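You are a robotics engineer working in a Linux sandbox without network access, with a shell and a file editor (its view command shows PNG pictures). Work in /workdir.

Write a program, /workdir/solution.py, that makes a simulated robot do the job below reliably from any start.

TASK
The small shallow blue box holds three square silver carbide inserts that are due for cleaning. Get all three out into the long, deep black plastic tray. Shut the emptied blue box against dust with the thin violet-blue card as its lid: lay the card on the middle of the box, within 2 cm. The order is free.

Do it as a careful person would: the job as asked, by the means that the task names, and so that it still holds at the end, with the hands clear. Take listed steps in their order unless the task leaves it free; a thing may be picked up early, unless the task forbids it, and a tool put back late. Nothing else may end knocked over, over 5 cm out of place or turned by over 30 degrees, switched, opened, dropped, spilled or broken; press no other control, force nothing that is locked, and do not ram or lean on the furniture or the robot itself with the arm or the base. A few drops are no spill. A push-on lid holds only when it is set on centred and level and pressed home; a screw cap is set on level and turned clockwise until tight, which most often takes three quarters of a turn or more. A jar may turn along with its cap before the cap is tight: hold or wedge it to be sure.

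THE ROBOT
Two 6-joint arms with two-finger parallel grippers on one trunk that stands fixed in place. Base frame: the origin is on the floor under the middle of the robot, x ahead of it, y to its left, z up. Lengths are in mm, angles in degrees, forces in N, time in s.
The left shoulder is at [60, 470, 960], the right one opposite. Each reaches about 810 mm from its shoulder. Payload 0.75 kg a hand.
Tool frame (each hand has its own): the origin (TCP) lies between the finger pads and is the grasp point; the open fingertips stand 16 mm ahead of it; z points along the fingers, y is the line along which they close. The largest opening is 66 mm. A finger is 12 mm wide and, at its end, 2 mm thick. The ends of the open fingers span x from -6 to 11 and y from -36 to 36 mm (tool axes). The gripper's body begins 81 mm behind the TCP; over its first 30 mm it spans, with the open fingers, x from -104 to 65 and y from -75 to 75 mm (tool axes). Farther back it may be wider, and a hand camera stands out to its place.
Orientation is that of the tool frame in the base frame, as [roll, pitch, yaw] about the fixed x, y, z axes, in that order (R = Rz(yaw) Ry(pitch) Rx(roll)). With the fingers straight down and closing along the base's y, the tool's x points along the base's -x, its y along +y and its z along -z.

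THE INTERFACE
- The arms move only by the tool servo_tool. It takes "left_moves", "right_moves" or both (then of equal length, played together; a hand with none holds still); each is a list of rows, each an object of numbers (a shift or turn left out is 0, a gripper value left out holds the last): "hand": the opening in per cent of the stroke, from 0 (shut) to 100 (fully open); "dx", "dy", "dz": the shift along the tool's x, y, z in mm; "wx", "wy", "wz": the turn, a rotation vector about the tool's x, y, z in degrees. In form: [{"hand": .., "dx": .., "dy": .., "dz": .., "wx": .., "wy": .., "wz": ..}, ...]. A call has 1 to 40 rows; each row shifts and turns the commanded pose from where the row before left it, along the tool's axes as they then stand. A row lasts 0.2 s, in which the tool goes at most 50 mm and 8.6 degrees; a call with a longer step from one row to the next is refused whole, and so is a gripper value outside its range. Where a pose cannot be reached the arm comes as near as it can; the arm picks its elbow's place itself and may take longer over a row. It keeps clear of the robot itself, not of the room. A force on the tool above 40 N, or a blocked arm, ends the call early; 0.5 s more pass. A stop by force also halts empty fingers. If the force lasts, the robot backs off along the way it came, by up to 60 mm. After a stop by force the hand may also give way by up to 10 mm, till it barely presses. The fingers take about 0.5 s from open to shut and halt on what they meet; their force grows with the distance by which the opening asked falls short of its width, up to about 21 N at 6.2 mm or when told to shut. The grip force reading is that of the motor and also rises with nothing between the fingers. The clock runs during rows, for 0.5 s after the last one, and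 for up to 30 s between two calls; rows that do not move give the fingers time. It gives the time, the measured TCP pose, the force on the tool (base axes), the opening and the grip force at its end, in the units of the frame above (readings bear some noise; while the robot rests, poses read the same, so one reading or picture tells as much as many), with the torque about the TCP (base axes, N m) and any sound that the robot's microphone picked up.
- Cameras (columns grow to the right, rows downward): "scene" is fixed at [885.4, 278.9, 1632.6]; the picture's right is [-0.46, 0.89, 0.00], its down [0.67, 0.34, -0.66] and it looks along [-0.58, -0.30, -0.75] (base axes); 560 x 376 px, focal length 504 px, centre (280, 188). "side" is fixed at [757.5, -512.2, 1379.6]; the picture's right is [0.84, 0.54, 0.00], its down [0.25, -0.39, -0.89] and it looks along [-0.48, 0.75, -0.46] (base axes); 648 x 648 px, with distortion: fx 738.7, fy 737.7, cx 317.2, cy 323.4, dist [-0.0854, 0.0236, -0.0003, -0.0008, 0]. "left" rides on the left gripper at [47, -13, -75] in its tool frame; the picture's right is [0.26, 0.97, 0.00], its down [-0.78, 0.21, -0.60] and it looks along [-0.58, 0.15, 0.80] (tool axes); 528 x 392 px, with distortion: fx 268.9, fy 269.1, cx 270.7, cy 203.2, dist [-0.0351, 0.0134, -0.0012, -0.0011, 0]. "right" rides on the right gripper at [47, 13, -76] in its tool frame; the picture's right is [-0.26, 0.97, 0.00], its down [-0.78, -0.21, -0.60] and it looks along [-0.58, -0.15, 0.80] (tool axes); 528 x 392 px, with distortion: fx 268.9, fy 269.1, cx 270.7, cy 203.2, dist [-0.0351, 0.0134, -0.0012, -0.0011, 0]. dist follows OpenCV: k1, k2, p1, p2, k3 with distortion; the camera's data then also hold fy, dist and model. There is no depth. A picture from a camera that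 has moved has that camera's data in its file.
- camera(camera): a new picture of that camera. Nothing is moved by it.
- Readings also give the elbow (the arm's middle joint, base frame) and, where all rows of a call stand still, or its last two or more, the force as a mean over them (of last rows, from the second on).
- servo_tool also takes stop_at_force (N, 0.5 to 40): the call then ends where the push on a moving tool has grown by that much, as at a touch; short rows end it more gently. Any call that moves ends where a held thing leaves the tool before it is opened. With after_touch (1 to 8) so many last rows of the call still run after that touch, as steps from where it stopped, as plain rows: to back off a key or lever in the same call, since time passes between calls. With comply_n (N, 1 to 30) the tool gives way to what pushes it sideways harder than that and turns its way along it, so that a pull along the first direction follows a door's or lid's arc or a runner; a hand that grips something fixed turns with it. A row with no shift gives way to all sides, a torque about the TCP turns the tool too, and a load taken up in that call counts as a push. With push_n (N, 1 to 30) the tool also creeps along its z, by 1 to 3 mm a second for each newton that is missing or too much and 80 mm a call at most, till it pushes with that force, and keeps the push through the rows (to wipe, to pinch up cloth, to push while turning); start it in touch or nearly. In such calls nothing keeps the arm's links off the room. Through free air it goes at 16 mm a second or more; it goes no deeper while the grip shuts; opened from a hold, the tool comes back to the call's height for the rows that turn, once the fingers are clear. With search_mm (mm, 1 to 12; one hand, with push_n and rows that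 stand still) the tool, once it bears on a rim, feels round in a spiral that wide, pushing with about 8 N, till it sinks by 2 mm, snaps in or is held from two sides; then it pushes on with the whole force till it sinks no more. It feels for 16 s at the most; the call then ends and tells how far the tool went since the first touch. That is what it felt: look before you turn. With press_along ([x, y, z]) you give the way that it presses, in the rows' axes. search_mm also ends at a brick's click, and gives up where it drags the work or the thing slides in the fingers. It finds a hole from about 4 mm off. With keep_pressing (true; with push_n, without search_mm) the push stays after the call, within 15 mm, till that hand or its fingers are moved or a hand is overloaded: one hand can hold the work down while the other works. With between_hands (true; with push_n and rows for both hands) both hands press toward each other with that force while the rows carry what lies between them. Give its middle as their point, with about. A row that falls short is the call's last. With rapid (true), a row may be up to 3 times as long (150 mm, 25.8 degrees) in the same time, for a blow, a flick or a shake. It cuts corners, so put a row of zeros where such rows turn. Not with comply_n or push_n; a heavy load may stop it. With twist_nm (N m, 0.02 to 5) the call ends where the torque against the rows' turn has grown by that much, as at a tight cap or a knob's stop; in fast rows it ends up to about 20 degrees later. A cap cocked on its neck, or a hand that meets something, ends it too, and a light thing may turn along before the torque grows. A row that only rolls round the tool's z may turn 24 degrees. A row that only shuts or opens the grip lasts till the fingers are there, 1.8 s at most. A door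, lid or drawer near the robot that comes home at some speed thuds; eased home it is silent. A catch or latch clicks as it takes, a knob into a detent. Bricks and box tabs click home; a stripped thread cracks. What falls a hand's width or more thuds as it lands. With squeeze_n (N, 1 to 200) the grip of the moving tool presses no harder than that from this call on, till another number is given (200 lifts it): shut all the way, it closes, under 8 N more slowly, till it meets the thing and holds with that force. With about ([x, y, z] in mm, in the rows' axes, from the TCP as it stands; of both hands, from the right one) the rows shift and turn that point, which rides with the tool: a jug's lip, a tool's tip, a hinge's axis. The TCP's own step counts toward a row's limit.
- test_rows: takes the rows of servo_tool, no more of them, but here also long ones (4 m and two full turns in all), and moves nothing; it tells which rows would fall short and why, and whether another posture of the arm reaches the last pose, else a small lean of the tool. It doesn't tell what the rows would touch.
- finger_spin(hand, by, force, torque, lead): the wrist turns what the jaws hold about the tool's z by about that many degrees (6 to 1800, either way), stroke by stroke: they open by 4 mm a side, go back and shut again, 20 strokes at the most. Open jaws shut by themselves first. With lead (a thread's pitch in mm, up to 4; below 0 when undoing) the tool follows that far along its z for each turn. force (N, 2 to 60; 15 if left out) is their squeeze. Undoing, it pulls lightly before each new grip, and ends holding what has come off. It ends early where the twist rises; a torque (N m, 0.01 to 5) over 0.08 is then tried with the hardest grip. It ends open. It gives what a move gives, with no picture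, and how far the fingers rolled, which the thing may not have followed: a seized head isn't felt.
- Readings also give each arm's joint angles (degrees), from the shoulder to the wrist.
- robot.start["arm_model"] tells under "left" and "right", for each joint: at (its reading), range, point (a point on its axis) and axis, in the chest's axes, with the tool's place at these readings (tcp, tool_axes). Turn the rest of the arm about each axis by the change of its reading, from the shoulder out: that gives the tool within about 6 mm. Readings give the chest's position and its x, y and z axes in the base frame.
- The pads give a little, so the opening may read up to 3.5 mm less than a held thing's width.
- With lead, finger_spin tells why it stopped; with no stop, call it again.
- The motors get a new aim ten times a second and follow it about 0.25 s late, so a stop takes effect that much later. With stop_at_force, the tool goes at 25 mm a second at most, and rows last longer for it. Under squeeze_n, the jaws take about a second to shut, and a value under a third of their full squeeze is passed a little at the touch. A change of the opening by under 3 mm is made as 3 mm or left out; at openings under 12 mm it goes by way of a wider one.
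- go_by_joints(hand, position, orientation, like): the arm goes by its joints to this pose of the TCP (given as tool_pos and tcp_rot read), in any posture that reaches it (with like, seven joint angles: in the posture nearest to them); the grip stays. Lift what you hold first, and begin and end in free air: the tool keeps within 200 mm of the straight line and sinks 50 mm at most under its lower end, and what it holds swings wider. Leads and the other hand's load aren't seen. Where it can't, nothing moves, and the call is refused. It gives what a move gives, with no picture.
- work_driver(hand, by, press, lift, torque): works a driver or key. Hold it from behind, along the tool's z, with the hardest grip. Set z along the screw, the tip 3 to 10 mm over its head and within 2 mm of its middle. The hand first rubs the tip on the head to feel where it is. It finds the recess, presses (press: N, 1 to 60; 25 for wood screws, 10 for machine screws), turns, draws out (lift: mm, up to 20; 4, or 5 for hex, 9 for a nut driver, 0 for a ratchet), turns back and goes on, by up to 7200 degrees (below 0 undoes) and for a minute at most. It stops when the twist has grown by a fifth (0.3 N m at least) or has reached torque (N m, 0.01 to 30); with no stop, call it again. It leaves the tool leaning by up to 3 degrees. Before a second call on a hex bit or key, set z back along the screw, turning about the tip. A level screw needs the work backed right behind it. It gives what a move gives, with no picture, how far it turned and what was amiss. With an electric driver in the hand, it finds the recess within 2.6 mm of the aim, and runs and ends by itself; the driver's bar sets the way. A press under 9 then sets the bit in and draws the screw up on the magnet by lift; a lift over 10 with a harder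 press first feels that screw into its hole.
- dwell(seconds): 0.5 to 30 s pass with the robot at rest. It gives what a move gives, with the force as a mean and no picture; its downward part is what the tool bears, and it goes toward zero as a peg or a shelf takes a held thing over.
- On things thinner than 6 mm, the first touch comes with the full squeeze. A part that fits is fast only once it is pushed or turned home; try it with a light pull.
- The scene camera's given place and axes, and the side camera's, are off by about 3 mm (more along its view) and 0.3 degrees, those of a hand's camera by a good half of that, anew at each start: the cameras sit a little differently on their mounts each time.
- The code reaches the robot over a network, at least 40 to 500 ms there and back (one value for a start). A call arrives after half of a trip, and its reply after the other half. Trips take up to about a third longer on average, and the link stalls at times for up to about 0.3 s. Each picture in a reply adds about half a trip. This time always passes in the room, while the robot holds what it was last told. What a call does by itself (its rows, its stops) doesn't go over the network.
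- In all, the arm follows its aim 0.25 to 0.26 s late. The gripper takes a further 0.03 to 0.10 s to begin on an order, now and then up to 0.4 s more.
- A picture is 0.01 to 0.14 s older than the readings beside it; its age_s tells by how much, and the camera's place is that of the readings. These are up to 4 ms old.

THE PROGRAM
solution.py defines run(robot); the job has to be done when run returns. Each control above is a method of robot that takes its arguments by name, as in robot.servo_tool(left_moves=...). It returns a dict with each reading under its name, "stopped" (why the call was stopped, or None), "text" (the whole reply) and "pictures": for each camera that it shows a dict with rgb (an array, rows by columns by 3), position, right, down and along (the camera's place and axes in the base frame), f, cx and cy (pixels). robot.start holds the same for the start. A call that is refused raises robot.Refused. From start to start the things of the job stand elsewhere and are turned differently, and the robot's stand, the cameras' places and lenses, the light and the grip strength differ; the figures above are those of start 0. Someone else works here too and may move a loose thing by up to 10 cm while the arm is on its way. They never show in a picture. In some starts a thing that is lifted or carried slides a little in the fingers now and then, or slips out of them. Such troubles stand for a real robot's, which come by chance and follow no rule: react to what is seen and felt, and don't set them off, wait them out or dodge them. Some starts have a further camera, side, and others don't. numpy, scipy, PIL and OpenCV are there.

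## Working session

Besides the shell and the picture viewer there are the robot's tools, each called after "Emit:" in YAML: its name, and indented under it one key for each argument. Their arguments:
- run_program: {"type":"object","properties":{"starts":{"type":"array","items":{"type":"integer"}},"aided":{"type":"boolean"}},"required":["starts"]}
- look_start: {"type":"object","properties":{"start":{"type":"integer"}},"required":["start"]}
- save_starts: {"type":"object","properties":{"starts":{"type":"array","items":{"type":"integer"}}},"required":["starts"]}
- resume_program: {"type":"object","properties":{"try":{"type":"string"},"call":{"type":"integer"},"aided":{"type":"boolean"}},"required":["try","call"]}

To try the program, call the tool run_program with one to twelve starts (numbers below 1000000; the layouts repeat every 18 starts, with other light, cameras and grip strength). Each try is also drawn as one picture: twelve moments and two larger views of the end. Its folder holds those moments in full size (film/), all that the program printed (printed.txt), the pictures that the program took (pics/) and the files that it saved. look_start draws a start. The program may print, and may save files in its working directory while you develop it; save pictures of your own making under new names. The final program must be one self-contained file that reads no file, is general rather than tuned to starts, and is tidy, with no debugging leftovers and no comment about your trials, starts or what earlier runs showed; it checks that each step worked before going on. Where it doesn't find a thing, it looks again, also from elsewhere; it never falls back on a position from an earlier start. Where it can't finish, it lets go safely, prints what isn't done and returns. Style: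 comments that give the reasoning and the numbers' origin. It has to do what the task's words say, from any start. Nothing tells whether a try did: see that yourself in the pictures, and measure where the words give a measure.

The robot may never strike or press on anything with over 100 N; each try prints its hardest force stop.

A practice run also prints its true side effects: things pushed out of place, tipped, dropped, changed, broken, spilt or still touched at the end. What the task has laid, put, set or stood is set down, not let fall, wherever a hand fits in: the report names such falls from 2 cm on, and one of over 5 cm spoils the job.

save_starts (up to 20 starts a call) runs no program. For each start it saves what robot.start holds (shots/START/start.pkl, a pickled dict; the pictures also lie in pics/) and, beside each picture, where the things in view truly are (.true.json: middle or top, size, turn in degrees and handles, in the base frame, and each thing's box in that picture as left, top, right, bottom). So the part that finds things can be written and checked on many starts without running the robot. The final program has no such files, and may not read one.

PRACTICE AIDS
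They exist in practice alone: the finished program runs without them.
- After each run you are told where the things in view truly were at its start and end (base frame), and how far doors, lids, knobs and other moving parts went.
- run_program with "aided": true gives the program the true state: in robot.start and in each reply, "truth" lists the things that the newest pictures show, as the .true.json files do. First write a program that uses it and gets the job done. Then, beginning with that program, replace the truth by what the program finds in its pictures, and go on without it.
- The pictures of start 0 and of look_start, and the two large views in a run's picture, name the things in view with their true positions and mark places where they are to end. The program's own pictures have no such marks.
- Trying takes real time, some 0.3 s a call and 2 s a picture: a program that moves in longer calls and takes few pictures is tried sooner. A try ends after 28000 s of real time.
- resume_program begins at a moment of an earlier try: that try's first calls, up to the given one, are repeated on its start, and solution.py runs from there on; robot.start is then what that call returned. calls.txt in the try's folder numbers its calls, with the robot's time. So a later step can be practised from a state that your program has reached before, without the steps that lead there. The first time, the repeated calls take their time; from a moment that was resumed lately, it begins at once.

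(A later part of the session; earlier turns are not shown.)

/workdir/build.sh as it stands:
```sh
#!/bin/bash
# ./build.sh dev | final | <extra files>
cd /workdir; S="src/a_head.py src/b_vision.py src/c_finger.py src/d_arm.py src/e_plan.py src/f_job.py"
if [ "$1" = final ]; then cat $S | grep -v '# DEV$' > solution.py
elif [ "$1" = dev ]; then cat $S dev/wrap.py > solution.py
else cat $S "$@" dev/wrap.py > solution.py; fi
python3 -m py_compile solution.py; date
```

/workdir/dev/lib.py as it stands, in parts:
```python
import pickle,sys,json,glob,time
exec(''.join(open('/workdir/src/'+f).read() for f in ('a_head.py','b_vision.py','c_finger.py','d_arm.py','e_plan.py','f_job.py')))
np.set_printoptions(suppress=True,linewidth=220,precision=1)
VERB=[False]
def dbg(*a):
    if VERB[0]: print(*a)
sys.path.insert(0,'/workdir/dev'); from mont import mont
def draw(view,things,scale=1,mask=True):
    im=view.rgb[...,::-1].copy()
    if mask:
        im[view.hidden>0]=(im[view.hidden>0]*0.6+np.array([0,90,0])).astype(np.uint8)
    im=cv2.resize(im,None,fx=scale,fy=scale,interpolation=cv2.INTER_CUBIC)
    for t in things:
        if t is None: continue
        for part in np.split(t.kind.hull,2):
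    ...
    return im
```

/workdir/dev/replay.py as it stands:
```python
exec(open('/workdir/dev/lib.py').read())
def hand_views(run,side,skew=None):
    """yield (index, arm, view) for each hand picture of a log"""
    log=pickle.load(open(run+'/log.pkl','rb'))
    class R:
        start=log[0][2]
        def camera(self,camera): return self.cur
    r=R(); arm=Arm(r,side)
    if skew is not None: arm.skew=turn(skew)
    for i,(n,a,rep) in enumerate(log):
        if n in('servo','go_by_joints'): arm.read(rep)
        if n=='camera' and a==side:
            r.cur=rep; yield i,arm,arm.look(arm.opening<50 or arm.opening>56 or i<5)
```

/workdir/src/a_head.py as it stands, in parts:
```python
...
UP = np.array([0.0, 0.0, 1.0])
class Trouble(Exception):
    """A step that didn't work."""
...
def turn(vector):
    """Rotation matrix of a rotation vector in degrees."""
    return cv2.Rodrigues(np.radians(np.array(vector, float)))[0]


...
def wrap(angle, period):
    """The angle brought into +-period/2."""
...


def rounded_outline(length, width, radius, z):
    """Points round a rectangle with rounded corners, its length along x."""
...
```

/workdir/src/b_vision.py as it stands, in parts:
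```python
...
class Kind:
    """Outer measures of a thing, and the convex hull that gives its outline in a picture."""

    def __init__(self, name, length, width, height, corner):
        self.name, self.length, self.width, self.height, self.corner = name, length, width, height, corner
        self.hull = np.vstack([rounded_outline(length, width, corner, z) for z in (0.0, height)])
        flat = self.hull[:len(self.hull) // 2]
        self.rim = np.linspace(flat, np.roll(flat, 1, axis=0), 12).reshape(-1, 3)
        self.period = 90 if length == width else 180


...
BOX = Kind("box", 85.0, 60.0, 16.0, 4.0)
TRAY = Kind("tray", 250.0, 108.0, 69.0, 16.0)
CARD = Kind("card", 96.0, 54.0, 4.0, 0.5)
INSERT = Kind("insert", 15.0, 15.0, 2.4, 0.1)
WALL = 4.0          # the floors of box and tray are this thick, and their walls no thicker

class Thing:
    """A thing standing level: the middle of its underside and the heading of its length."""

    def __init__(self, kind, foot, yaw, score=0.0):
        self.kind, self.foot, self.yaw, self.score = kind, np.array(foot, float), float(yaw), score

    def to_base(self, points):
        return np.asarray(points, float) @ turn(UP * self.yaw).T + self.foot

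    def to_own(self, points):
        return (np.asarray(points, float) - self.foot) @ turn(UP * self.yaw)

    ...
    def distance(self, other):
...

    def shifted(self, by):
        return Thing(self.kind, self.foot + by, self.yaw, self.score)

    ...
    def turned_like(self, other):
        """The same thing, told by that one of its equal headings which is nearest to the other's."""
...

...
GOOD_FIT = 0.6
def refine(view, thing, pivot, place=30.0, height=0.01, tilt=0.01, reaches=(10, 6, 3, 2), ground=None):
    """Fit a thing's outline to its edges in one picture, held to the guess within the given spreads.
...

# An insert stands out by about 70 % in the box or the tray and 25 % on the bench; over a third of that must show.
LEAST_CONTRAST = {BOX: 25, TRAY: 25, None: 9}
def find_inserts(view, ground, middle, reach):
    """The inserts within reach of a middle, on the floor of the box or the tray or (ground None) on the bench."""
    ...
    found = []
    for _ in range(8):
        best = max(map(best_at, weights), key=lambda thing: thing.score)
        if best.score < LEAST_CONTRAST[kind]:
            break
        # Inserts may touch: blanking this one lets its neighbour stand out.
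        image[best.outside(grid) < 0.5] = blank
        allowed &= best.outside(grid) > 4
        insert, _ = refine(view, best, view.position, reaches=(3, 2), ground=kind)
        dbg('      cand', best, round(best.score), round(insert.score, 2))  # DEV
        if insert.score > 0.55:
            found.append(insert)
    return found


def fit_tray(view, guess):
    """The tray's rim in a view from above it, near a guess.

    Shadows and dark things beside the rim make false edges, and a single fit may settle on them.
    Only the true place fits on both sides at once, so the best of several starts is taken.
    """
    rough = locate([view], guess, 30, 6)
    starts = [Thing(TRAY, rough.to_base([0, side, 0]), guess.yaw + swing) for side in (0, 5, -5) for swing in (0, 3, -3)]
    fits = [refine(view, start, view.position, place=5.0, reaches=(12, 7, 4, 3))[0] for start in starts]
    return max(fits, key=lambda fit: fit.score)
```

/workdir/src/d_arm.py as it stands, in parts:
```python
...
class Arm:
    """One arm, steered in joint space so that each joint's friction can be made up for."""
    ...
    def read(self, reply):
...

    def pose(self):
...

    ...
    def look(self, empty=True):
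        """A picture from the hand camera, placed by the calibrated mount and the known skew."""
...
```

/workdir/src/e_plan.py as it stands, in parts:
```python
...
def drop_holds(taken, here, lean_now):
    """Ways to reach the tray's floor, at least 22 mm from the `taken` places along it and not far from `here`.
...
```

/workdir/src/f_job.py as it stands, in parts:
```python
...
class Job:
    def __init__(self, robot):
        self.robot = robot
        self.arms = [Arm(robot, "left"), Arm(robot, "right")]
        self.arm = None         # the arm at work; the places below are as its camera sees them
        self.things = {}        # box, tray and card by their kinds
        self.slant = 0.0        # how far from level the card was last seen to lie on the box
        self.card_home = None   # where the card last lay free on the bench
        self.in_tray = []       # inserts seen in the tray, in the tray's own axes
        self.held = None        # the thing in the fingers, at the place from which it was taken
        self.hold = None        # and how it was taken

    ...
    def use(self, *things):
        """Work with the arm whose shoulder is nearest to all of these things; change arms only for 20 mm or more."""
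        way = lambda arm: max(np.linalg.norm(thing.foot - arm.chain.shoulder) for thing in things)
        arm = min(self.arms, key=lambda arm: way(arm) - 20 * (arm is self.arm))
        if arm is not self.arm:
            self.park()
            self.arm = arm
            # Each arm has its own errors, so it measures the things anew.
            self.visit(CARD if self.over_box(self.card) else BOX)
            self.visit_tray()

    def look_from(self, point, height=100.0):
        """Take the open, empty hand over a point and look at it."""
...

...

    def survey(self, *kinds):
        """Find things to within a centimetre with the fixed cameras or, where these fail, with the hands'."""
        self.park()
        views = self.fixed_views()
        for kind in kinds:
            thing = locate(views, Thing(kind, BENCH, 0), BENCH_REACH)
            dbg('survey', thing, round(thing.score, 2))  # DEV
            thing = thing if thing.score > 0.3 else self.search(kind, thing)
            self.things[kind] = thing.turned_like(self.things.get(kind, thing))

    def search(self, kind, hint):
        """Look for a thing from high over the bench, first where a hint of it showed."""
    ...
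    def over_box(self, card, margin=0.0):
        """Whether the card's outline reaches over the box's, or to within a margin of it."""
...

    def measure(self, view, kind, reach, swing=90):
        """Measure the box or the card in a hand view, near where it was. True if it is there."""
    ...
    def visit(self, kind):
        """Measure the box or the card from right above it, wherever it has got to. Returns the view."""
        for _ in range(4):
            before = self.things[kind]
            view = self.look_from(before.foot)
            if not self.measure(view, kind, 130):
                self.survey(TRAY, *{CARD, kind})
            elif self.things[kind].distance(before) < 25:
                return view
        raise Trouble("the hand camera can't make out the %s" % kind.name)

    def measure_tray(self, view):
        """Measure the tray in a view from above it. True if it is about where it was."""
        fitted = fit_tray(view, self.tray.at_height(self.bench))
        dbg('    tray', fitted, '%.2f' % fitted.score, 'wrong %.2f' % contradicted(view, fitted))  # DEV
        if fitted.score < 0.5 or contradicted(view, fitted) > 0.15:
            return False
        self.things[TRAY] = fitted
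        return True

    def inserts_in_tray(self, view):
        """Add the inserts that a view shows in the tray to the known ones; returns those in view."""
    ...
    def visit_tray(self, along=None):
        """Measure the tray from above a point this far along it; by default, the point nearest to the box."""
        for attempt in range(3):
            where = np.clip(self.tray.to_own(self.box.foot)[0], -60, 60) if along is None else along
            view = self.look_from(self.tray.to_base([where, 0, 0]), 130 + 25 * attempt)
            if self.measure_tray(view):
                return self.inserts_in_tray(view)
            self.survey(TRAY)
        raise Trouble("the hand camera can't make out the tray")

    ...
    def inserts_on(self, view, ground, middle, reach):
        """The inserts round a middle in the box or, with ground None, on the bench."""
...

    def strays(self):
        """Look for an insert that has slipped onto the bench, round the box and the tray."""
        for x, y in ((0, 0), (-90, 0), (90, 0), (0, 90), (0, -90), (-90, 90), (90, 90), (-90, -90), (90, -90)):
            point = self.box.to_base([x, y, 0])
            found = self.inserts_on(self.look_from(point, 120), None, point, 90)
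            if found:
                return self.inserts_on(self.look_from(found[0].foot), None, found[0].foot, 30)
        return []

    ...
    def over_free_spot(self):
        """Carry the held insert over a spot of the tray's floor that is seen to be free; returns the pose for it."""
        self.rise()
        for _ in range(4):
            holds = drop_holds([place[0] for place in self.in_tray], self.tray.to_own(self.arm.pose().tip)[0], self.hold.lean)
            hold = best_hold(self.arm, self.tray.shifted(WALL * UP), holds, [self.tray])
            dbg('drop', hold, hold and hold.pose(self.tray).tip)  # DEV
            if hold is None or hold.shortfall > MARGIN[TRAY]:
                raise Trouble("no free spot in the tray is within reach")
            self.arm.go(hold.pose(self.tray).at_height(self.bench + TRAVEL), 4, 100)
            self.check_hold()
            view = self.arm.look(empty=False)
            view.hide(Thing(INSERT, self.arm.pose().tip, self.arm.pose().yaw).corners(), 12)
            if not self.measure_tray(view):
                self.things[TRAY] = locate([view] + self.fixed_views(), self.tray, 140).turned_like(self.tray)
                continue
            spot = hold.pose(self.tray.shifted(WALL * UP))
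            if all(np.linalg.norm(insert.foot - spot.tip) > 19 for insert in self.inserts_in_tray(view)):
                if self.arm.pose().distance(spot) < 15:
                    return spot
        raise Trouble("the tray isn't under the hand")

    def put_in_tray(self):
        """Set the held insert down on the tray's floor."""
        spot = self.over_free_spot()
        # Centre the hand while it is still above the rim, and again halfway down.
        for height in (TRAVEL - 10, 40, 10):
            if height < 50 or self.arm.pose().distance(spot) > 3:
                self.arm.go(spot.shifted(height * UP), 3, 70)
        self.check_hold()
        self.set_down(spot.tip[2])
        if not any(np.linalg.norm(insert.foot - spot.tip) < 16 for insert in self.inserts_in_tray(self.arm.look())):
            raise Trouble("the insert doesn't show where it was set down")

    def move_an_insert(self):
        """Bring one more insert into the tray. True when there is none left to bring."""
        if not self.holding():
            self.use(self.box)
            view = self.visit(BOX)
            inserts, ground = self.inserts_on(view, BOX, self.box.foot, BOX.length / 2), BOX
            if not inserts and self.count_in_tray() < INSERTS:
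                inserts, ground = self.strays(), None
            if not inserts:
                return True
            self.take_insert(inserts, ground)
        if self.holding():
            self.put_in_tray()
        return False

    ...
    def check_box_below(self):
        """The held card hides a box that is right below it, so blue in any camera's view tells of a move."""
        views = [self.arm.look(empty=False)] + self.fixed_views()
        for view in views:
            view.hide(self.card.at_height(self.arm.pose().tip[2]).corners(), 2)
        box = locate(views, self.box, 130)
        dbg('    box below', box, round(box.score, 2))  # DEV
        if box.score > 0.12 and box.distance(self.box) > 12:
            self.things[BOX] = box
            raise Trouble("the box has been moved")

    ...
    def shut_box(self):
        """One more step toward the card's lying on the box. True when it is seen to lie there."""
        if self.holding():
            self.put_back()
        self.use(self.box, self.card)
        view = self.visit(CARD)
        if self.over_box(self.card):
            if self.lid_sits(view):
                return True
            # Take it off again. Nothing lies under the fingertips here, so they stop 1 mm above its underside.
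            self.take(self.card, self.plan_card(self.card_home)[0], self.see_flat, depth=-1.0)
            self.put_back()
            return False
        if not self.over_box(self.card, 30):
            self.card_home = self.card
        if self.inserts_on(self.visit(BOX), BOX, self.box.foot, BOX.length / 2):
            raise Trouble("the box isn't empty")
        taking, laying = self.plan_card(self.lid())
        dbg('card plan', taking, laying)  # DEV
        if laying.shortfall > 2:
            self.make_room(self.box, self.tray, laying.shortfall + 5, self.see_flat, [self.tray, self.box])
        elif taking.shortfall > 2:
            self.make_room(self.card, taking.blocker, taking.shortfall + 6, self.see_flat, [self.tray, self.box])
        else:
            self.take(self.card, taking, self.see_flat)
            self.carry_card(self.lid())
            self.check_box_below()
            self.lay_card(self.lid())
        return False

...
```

View /tmp/m.png

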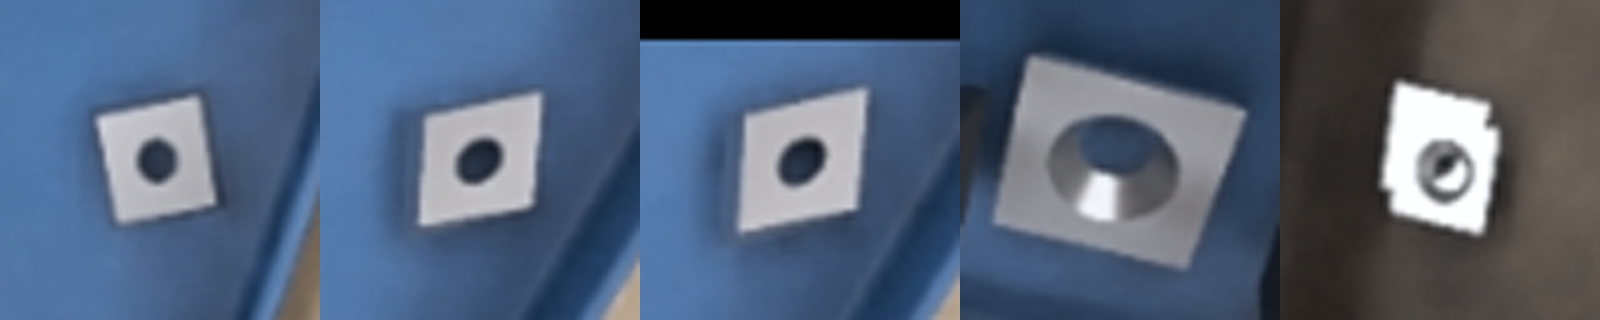

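```bash
cd /workdir && python3 - <<'E'
p='src/b_vision.py'; s=open(p).read()
s=s.replace('''    def __init__(self, name, length, width, height, corner):
        self.name, self.length, self.width, self.height, self.corner = name, length, width, height, corner
        self.hull = np.vstack([rounded_outline(length, width, corner, z) for z in (0.0, height)])
        flat = self.hull[:len(self.hull) // 2]
        self.rim = np.linspace(flat, np.roll(flat, 1, axis=0), 12).reshape(-1, 3)
''','''    def __init__(self, name, length, width, height, corner, sides_show=True):
        self.name, self.length, self.width, self.height, self.corner = name, length, width, height, corner
        top = rounded_outline(length, width, corner, height)
        self.hull = np.vstack([top - sides_show * height * UP, top])
        self.rim = np.linspace(top, np.roll(top, 1, axis=0), 12).reshape(-1, 3)
''')
s=s.replace('''INSERT = Kind("insert", 15.0, 15.0, 2.4, 0.1)''','''INSERT = Kind("insert", 15.0, 15.0, 2.4, 0.1, sides_show=False)''')
old=s[s.index("        insert, _ = refine(view, best, view.position, reaches=(3, 2)"):s.index("def fit_tray")]
new='''        insert = fit_insert(view, best, kind)
        dbg('      cand', best, round(best.score), '->', insert.foot, round(insert.yaw), round(insert.score, 2))  # DEV
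        # Whatever isn't blue in the box is an insert, even if it lies aslant and its outline doesn't fit.
        if insert.score > GOOD_FIT or kind is BOX:
            found.append(insert)
    return found


'''
s=s.replace(old,new)
s=s.replace('''# An insert stands out by about''','''def fit_insert(view, guess, ground):
    """An insert's place from the edges of its upper face; the guess, with no score, where these don't fit.

    Its sides are bevelled, so upside down it shows a face of 13 mm. The fit takes that for a greater
    distance, and is then brought back along the line of sight.
    """
    fitted, _ = refine(view, guess, view.position, height=40.0, reaches=(5, 3, 2), ground=ground)
    eye = view.position - INSERT.height * UP
    scale = (guess.foot[2] - eye[2]) / (fitted.foot[2] - eye[2])
    insert = Thing(INSERT, eye + scale * (fitted.foot - eye), fitted.yaw, fitted.score)
    dbg('        scale %.2f' % scale)  # DEV
    if fitted.score > GOOD_FIT and 0.75 < scale < 1.15 and insert.distance(guess) < 4:
        return insert
    return Thing(INSERT, guess.foot, guess.yaw)


# An insert stands out by about''')
open(p,'w').write(s)

p='src/f_job.py'; s=open(p).read()
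s=s.replace('''        self.held = None        # the thing in''','''        self.spots = []         # how far along the tray inserts were set down
        self.held = None        # the thing in''')
s=s.replace('''            self.arm = arm
            # Each arm has its own errors, so it measures the things anew.
            self.visit(CARD if self.over_box(self.card) else BOX)
            self.visit_tray()
''','''            self.arm = arm
        if not self.arm.levelled:
            self.visit(BOX)
''')
s=s.replace('''    def survey(self, *kinds):
        """Find things to within a centimetre with the fixed cameras or, where these fail, with the hands'."""''','''    def survey(self, *kinds, doubted=None):
        """Find things to about a centimetre with the fixed cameras or, where these fail or are doubted, with the hands'."""''')
s=s.replace("thing = thing if thing.score > 0.3 else self.search(kind, thing)","if thing.score < (0.45 if kind is TRAY else 0.2) or kind is doubted:\n                thing = self.search(kind, thing)")
s=s.replace('''        for _ in range(4):
            before = self.things[kind]
            view = self.look_from(before.foot)
            if not self.measure(view, kind, 130):
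                self.survey(TRAY, *{CARD, kind})
''','''        for attempt in range(4):
            before = self.things[kind]
            view = self.look_from(before.foot)
            if not self.measure(view, kind, 130):
                # The tray and the card may be what hides it.
                self.survey(*dict.fromkeys((TRAY, CARD, kind)), doubted=kind if attempt == 2 else None)
''')
s=s.replace('''        for attempt in range(3):
            where =''','''        for attempt in range(4):
            where =''').replace("130 + 25 * attempt","130 + 15 * attempt")
s=s.replace('''            self.survey(TRAY)
        raise''','''            self.survey(TRAY, doubted=TRAY if attempt == 2 else None)
        raise''')
s=s.replace('''            holds = drop_holds([place[0] for place in self.in_tray], self.tray.to_own(self.arm.pose().tip)[0], self.hold.lean)
''','''            taken = self.spots + [place[0] for place in self.in_tray]
            holds = drop_holds(taken, self.tray.to_own(self.arm.pose().tip)[0], self.hold.lean)
''')
s=s.replace('''        if not any(np.linalg.norm(insert.foot - spot.tip) < 16 for insert in self.inserts_in_tray(self.arm.look())):
            raise Trouble("the insert doesn't show where it was set down")
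''','''        self.spots.append(self.tray.to_own(spot.tip)[0])
        if not any(np.linalg.norm(insert.foot - spot.tip) < 16 for insert in self.visit_tray(self.spots[-1])):
            raise Trouble("the insert doesn't show where it was set down")
''')
s=s.replace('''            self.use(self.box)
            view = self.visit(BOX)
''','''            self.use(self.box)
            if self.tray_seen_by is not self.arm:
                self.visit_tray()
            view = self.visit(BOX)
''')
s=s.replace('''        self.things[TRAY] = fitted
        return True
''','''        self.things[TRAY], self.tray_seen_by = fitted, self.arm
        return True
''')
s=s.replace('''        self.slant = 0.0 ''','''        self.tray_seen_by = None    # the arm whose camera last measured the tray
        self.slant = 0.0 ''')
s=s.replace('''            self.things[kind] = thing.turned_like(self.things.get(kind, thing))
''','''            self.things[kind] = thing.turned_like(self.things.get(kind, thing))
        self.tray_seen_by = None
''')
s=s.replace('''        self.use(self.box, self.card)
''','''        self.use(self.box, self.card_home)
''')
s=s.replace('''        if self.inserts_on(self.visit(BOX), BOX''','''        if self.tray_seen_by is not self.arm:
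            self.visit_tray()
        if self.inserts_on(self.visit(BOX), BOX''')
s=s.replace("box.distance(self.box) > 12:","box.distance(self.box) > 22:")
open(p,'w').write(s)
E
cat > dev/ti.py <<'E'
exec(open('/workdir/dev/replay.py').read())
import re
# replays insert finding in the box on every logged view where the box was fitted
for run in sys.argv[1:]:
    fits={}
    for l in open(run+'/printed.txt'):
        m=re.match(r'\[(\d+)\]\s+fit box at \(([^)]*)\), turned (\S+) \S+ \[(.*)\]',l)
        if m: fits[int(m[1])]=(Thing(BOX,eval(m[2]),float(m[3])),[float(x) for x in m[4].split()])
    for side in ('left','right'):
        log=pickle.load(open(run+'/log.pkl','rb'))
        class R:
            start=log[0][2]
            def camera(self,camera): return self.cur
        r=R(); arm=Arm(r,side)
        for i,(n,a,rep) in enumerate(log):
            if n in('servo','go_by_joints'): arm.read(rep)
            if n=='camera' and a==side and i in fits:
                r.cur=rep; arm.skew=turn(fits[i][1]); v=arm.look(); b=fits[i][0]
                f=find_inserts(v,b,b.foot+WALL*UP,45)
                print(run,i,' | '.join('%5.1f %5.1f %3.0f s%.2f'%(*b.to_own(t.foot)[:2],wrap(t.yaw-b.yaw,90),t.score) for t in sorted(f,key=lambda t:t.foot[1])))
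E
python3 dev/ti.py runs/007_start0 runs/007_start17 runs/007_start3
```

```text
runs/007_start0 6  24.1   0.2  -0 s1.00 |  -0.0   0.3  -0 s0.86 | -15.5   5.3  -0 s0.86
runs/007_start0 11  24.1   0.1   0 s1.00 |  -0.0   0.2  -0 s0.86 | -15.5   5.2  -0 s0.86
runs/007_start0 14  24.1   0.1  -0 s1.00 |  -0.1   0.1  -0 s0.86 | -15.6   5.1  -0 s0.72
runs/007_start0 17  24.1  -0.1  -0 s1.00 |  -0.2  -0.1  -0 s0.84 | -15.7   5.0  -0 s0.73
runs/007_start0 22  24.1  -0.0  -0 s1.00 |  -0.1   0.0  -0 s0.83 | -15.6   5.1   0 s0.71
runs/007_start0 45  24.0   0.7  -0 s1.00 | -15.6   5.7   0 s1.00
runs/007_start0 50  24.0   0.4  -0 s1.00 | -15.7   5.5   0 s1.00
runs/007_start0 53  23.9   0.4  -0 s1.00 | -15.8   5.5   0 s1.00
runs/007_start0 58  24.0   0.5   0 s1.00 | -15.8   5.6  -0 s1.00
runs/007_start0 77 -15.4   6.1  -0 s1.00
runs/007_start0 80 -15.3   6.0  -0 s1.00
runs/007_start0 84 -15.3   6.0  -0 s1.00
runs/007_start0 91 -15.3   6.0   0 s1.00
runs/007_start0 100   3.9  -9.7  29 s1.00
runs/007_start0 130   3.9  -9.7  29 s1.00
runs/007_start17 114 
runs/007_start17 121 
runs/007_start17 6  24.4   0.2  -0 s1.00 |   0.3   0.2   0 s0.96 | -15.3   5.3  -0 s0.94
runs/007_start17 16  24.2   0.2   0 s1.00 |   0.2   0.2   0 s0.86 | -15.3   5.3  -0 s0.97
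runs/007_start17 19  24.5  -0.1  -0 s1.00 |   0.4  -0.0  -0 s1.00 | -15.4   5.0  -0 s0.93
runs/007_start17 24  24.5  -0.0   0 s1.00 |   0.3  -0.0  -0 s1.00 | -15.4   5.0  -0 s0.84
runs/007_start17 29  24.5  -0.1   0 s1.00 |   0.3  -0.1  -0 s1.00 | -15.4   5.0  -0 s0.82
runs/007_start17 48   0.4   0.5  -0 s0.96 | -15.2   5.5   0 s0.87
runs/007_start17 51   0.4   0.4  -0 s1.00 | -15.2   5.4  -0 s0.96
runs/007_start17 57   0.3   0.4  -0 s0.94 | -15.3   5.4  -0 s0.98
runs/007_start17 62   0.3   0.3  -0 s0.94 | -15.3   5.4  -0 s1.00
runs/007_start17 80 -15.2   5.5   0 s1.00
runs/007_start17 85 -15.1   5.3  -0 s1.00
runs/007_start17 87 -15.1   5.3  -0 s1.00
runs/007_start17 91 -15.1   5.3  -0 s0.80
runs/007_start17 109 
runs/007_start3 118 
runs/007_start3 125 
runs/007_start3 6  24.3   0.0  -0 s1.00 |   0.1  -0.0   0 s0.86 | -15.3   5.0   0 s0.87
runs/007_start3 11  24.4   0.1   0 s1.00 |   0.3   0.1  -0 s0.89 | -15.2   5.1   0 s0.87
runs/007_start3 14  24.4   0.0   0 s1.00 |   0.2  -0.0  -0 s0.92 | -15.6   5.0  -0 s0.87
runs/007_start3 17  24.5  -0.0   0 s1.00 |   0.3  -0.1  -0 s1.00 | -15.6   5.0  -0 s0.87
runs/007_start3 22  24.6  -0.0   0 s1.00 |   0.3  -0.0  -0 s1.00 | -15.5   5.0  -0 s0.86
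runs/007_start3 39   0.3  -0.5  -0 s0.86 | -15.1   4.6   0 s0.87
runs/007_start3 42   0.4  -0.7   0 s0.84 | -15.1   4.4   0 s0.83
runs/007_start3 46   0.5  -0.6  -0 s0.84 | -15.1   4.4   0 s0.83
runs/007_start3 50   0.5  -0.7   0 s0.80 | -15.1   4.4   0 s0.84
runs/007_start3 72   0.2  -0.0   0 s1.00
runs/007_start3 75   0.3  -0.2   0 s1.00
runs/007_start3 77   0.4  -0.2   0 s1.00
runs/007_start3 82   0.5  -0.3   0 s1.00
runs/007_start3 113 
```

```bash
cd /workdir && python3 - <<'E'
p='src/f_job.py'; s=open(p).read()
s=s.replace('''        if not self.arm.levelled:
            self.visit(BOX)
''','')
s=s.replace('''            self.things[kind] = thing.turned_like(self.things.get(kind, thing))
        self.tray_seen_by = None
''','''            known = self.things.get(kind, thing)
            # A thing that is about where it was keeps its finer measurement.
            if kind not in self.things or kind is doubted or not thing.agrees_with(known):
                self.things[kind] = thing.turned_like(known)
                if kind is TRAY:
                    self.tray_seen_by = None
''')
s=s.replace('''            if self.tray_seen_by is not self.arm:
                self.visit_tray()
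            view = self.visit(BOX)
            inserts, ground = self.inserts_on(view, BOX, self.box.foot, BOX.length / 2), BOX
''','''            inserts, ground = self.inserts_in_box(), BOX
''')
s=s.replace('''        if self.tray_seen_by is not self.arm:
            self.visit_tray()
        if self.inserts_on(self.visit(BOX), BOX, self.box.foot, BOX.length / 2):
''','''        if self.inserts_in_box():
''')
s=s.replace('''    def strays(self):''','''    def inserts_in_box(self):
        """Look into the box. Each arm has its own errors, so the tray beside it must be measured by the same arm."""
        view = self.visit(BOX)
        if self.tray_seen_by is not self.arm:
            self.visit_tray()
            view = self.visit(BOX)
        return self.inserts_on(view, BOX, self.box.foot, BOX.length / 2)

    def strays(self):''')
s=s.replace("if box.score > 0.12 and box.distance(self.box) > 22:","if box.score > 0.12 and box.distance(self.box) > ROUGH:")
open(p,'w').write(s)
p='src/b_vision.py'; s=open(p).read()
s=s.replace('''    def shifted(self, by):
        return Thing(''','''    def agrees_with(self, other):
        return self.distance(other) < ROUGH and abs(wrap(self.yaw - other.yaw, self.kind.period)) < 7

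    def shifted(self, by):
        return Thing(''')
s=s.replace('''

class Thing:''','''ROUGH = 20.0        # a fixed camera and a hand's may differ by this much on a thing's place


class Thing:''',1)
open(p,'w').write(s)
E
./build.sh dev
```

```text
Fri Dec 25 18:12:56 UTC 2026
```

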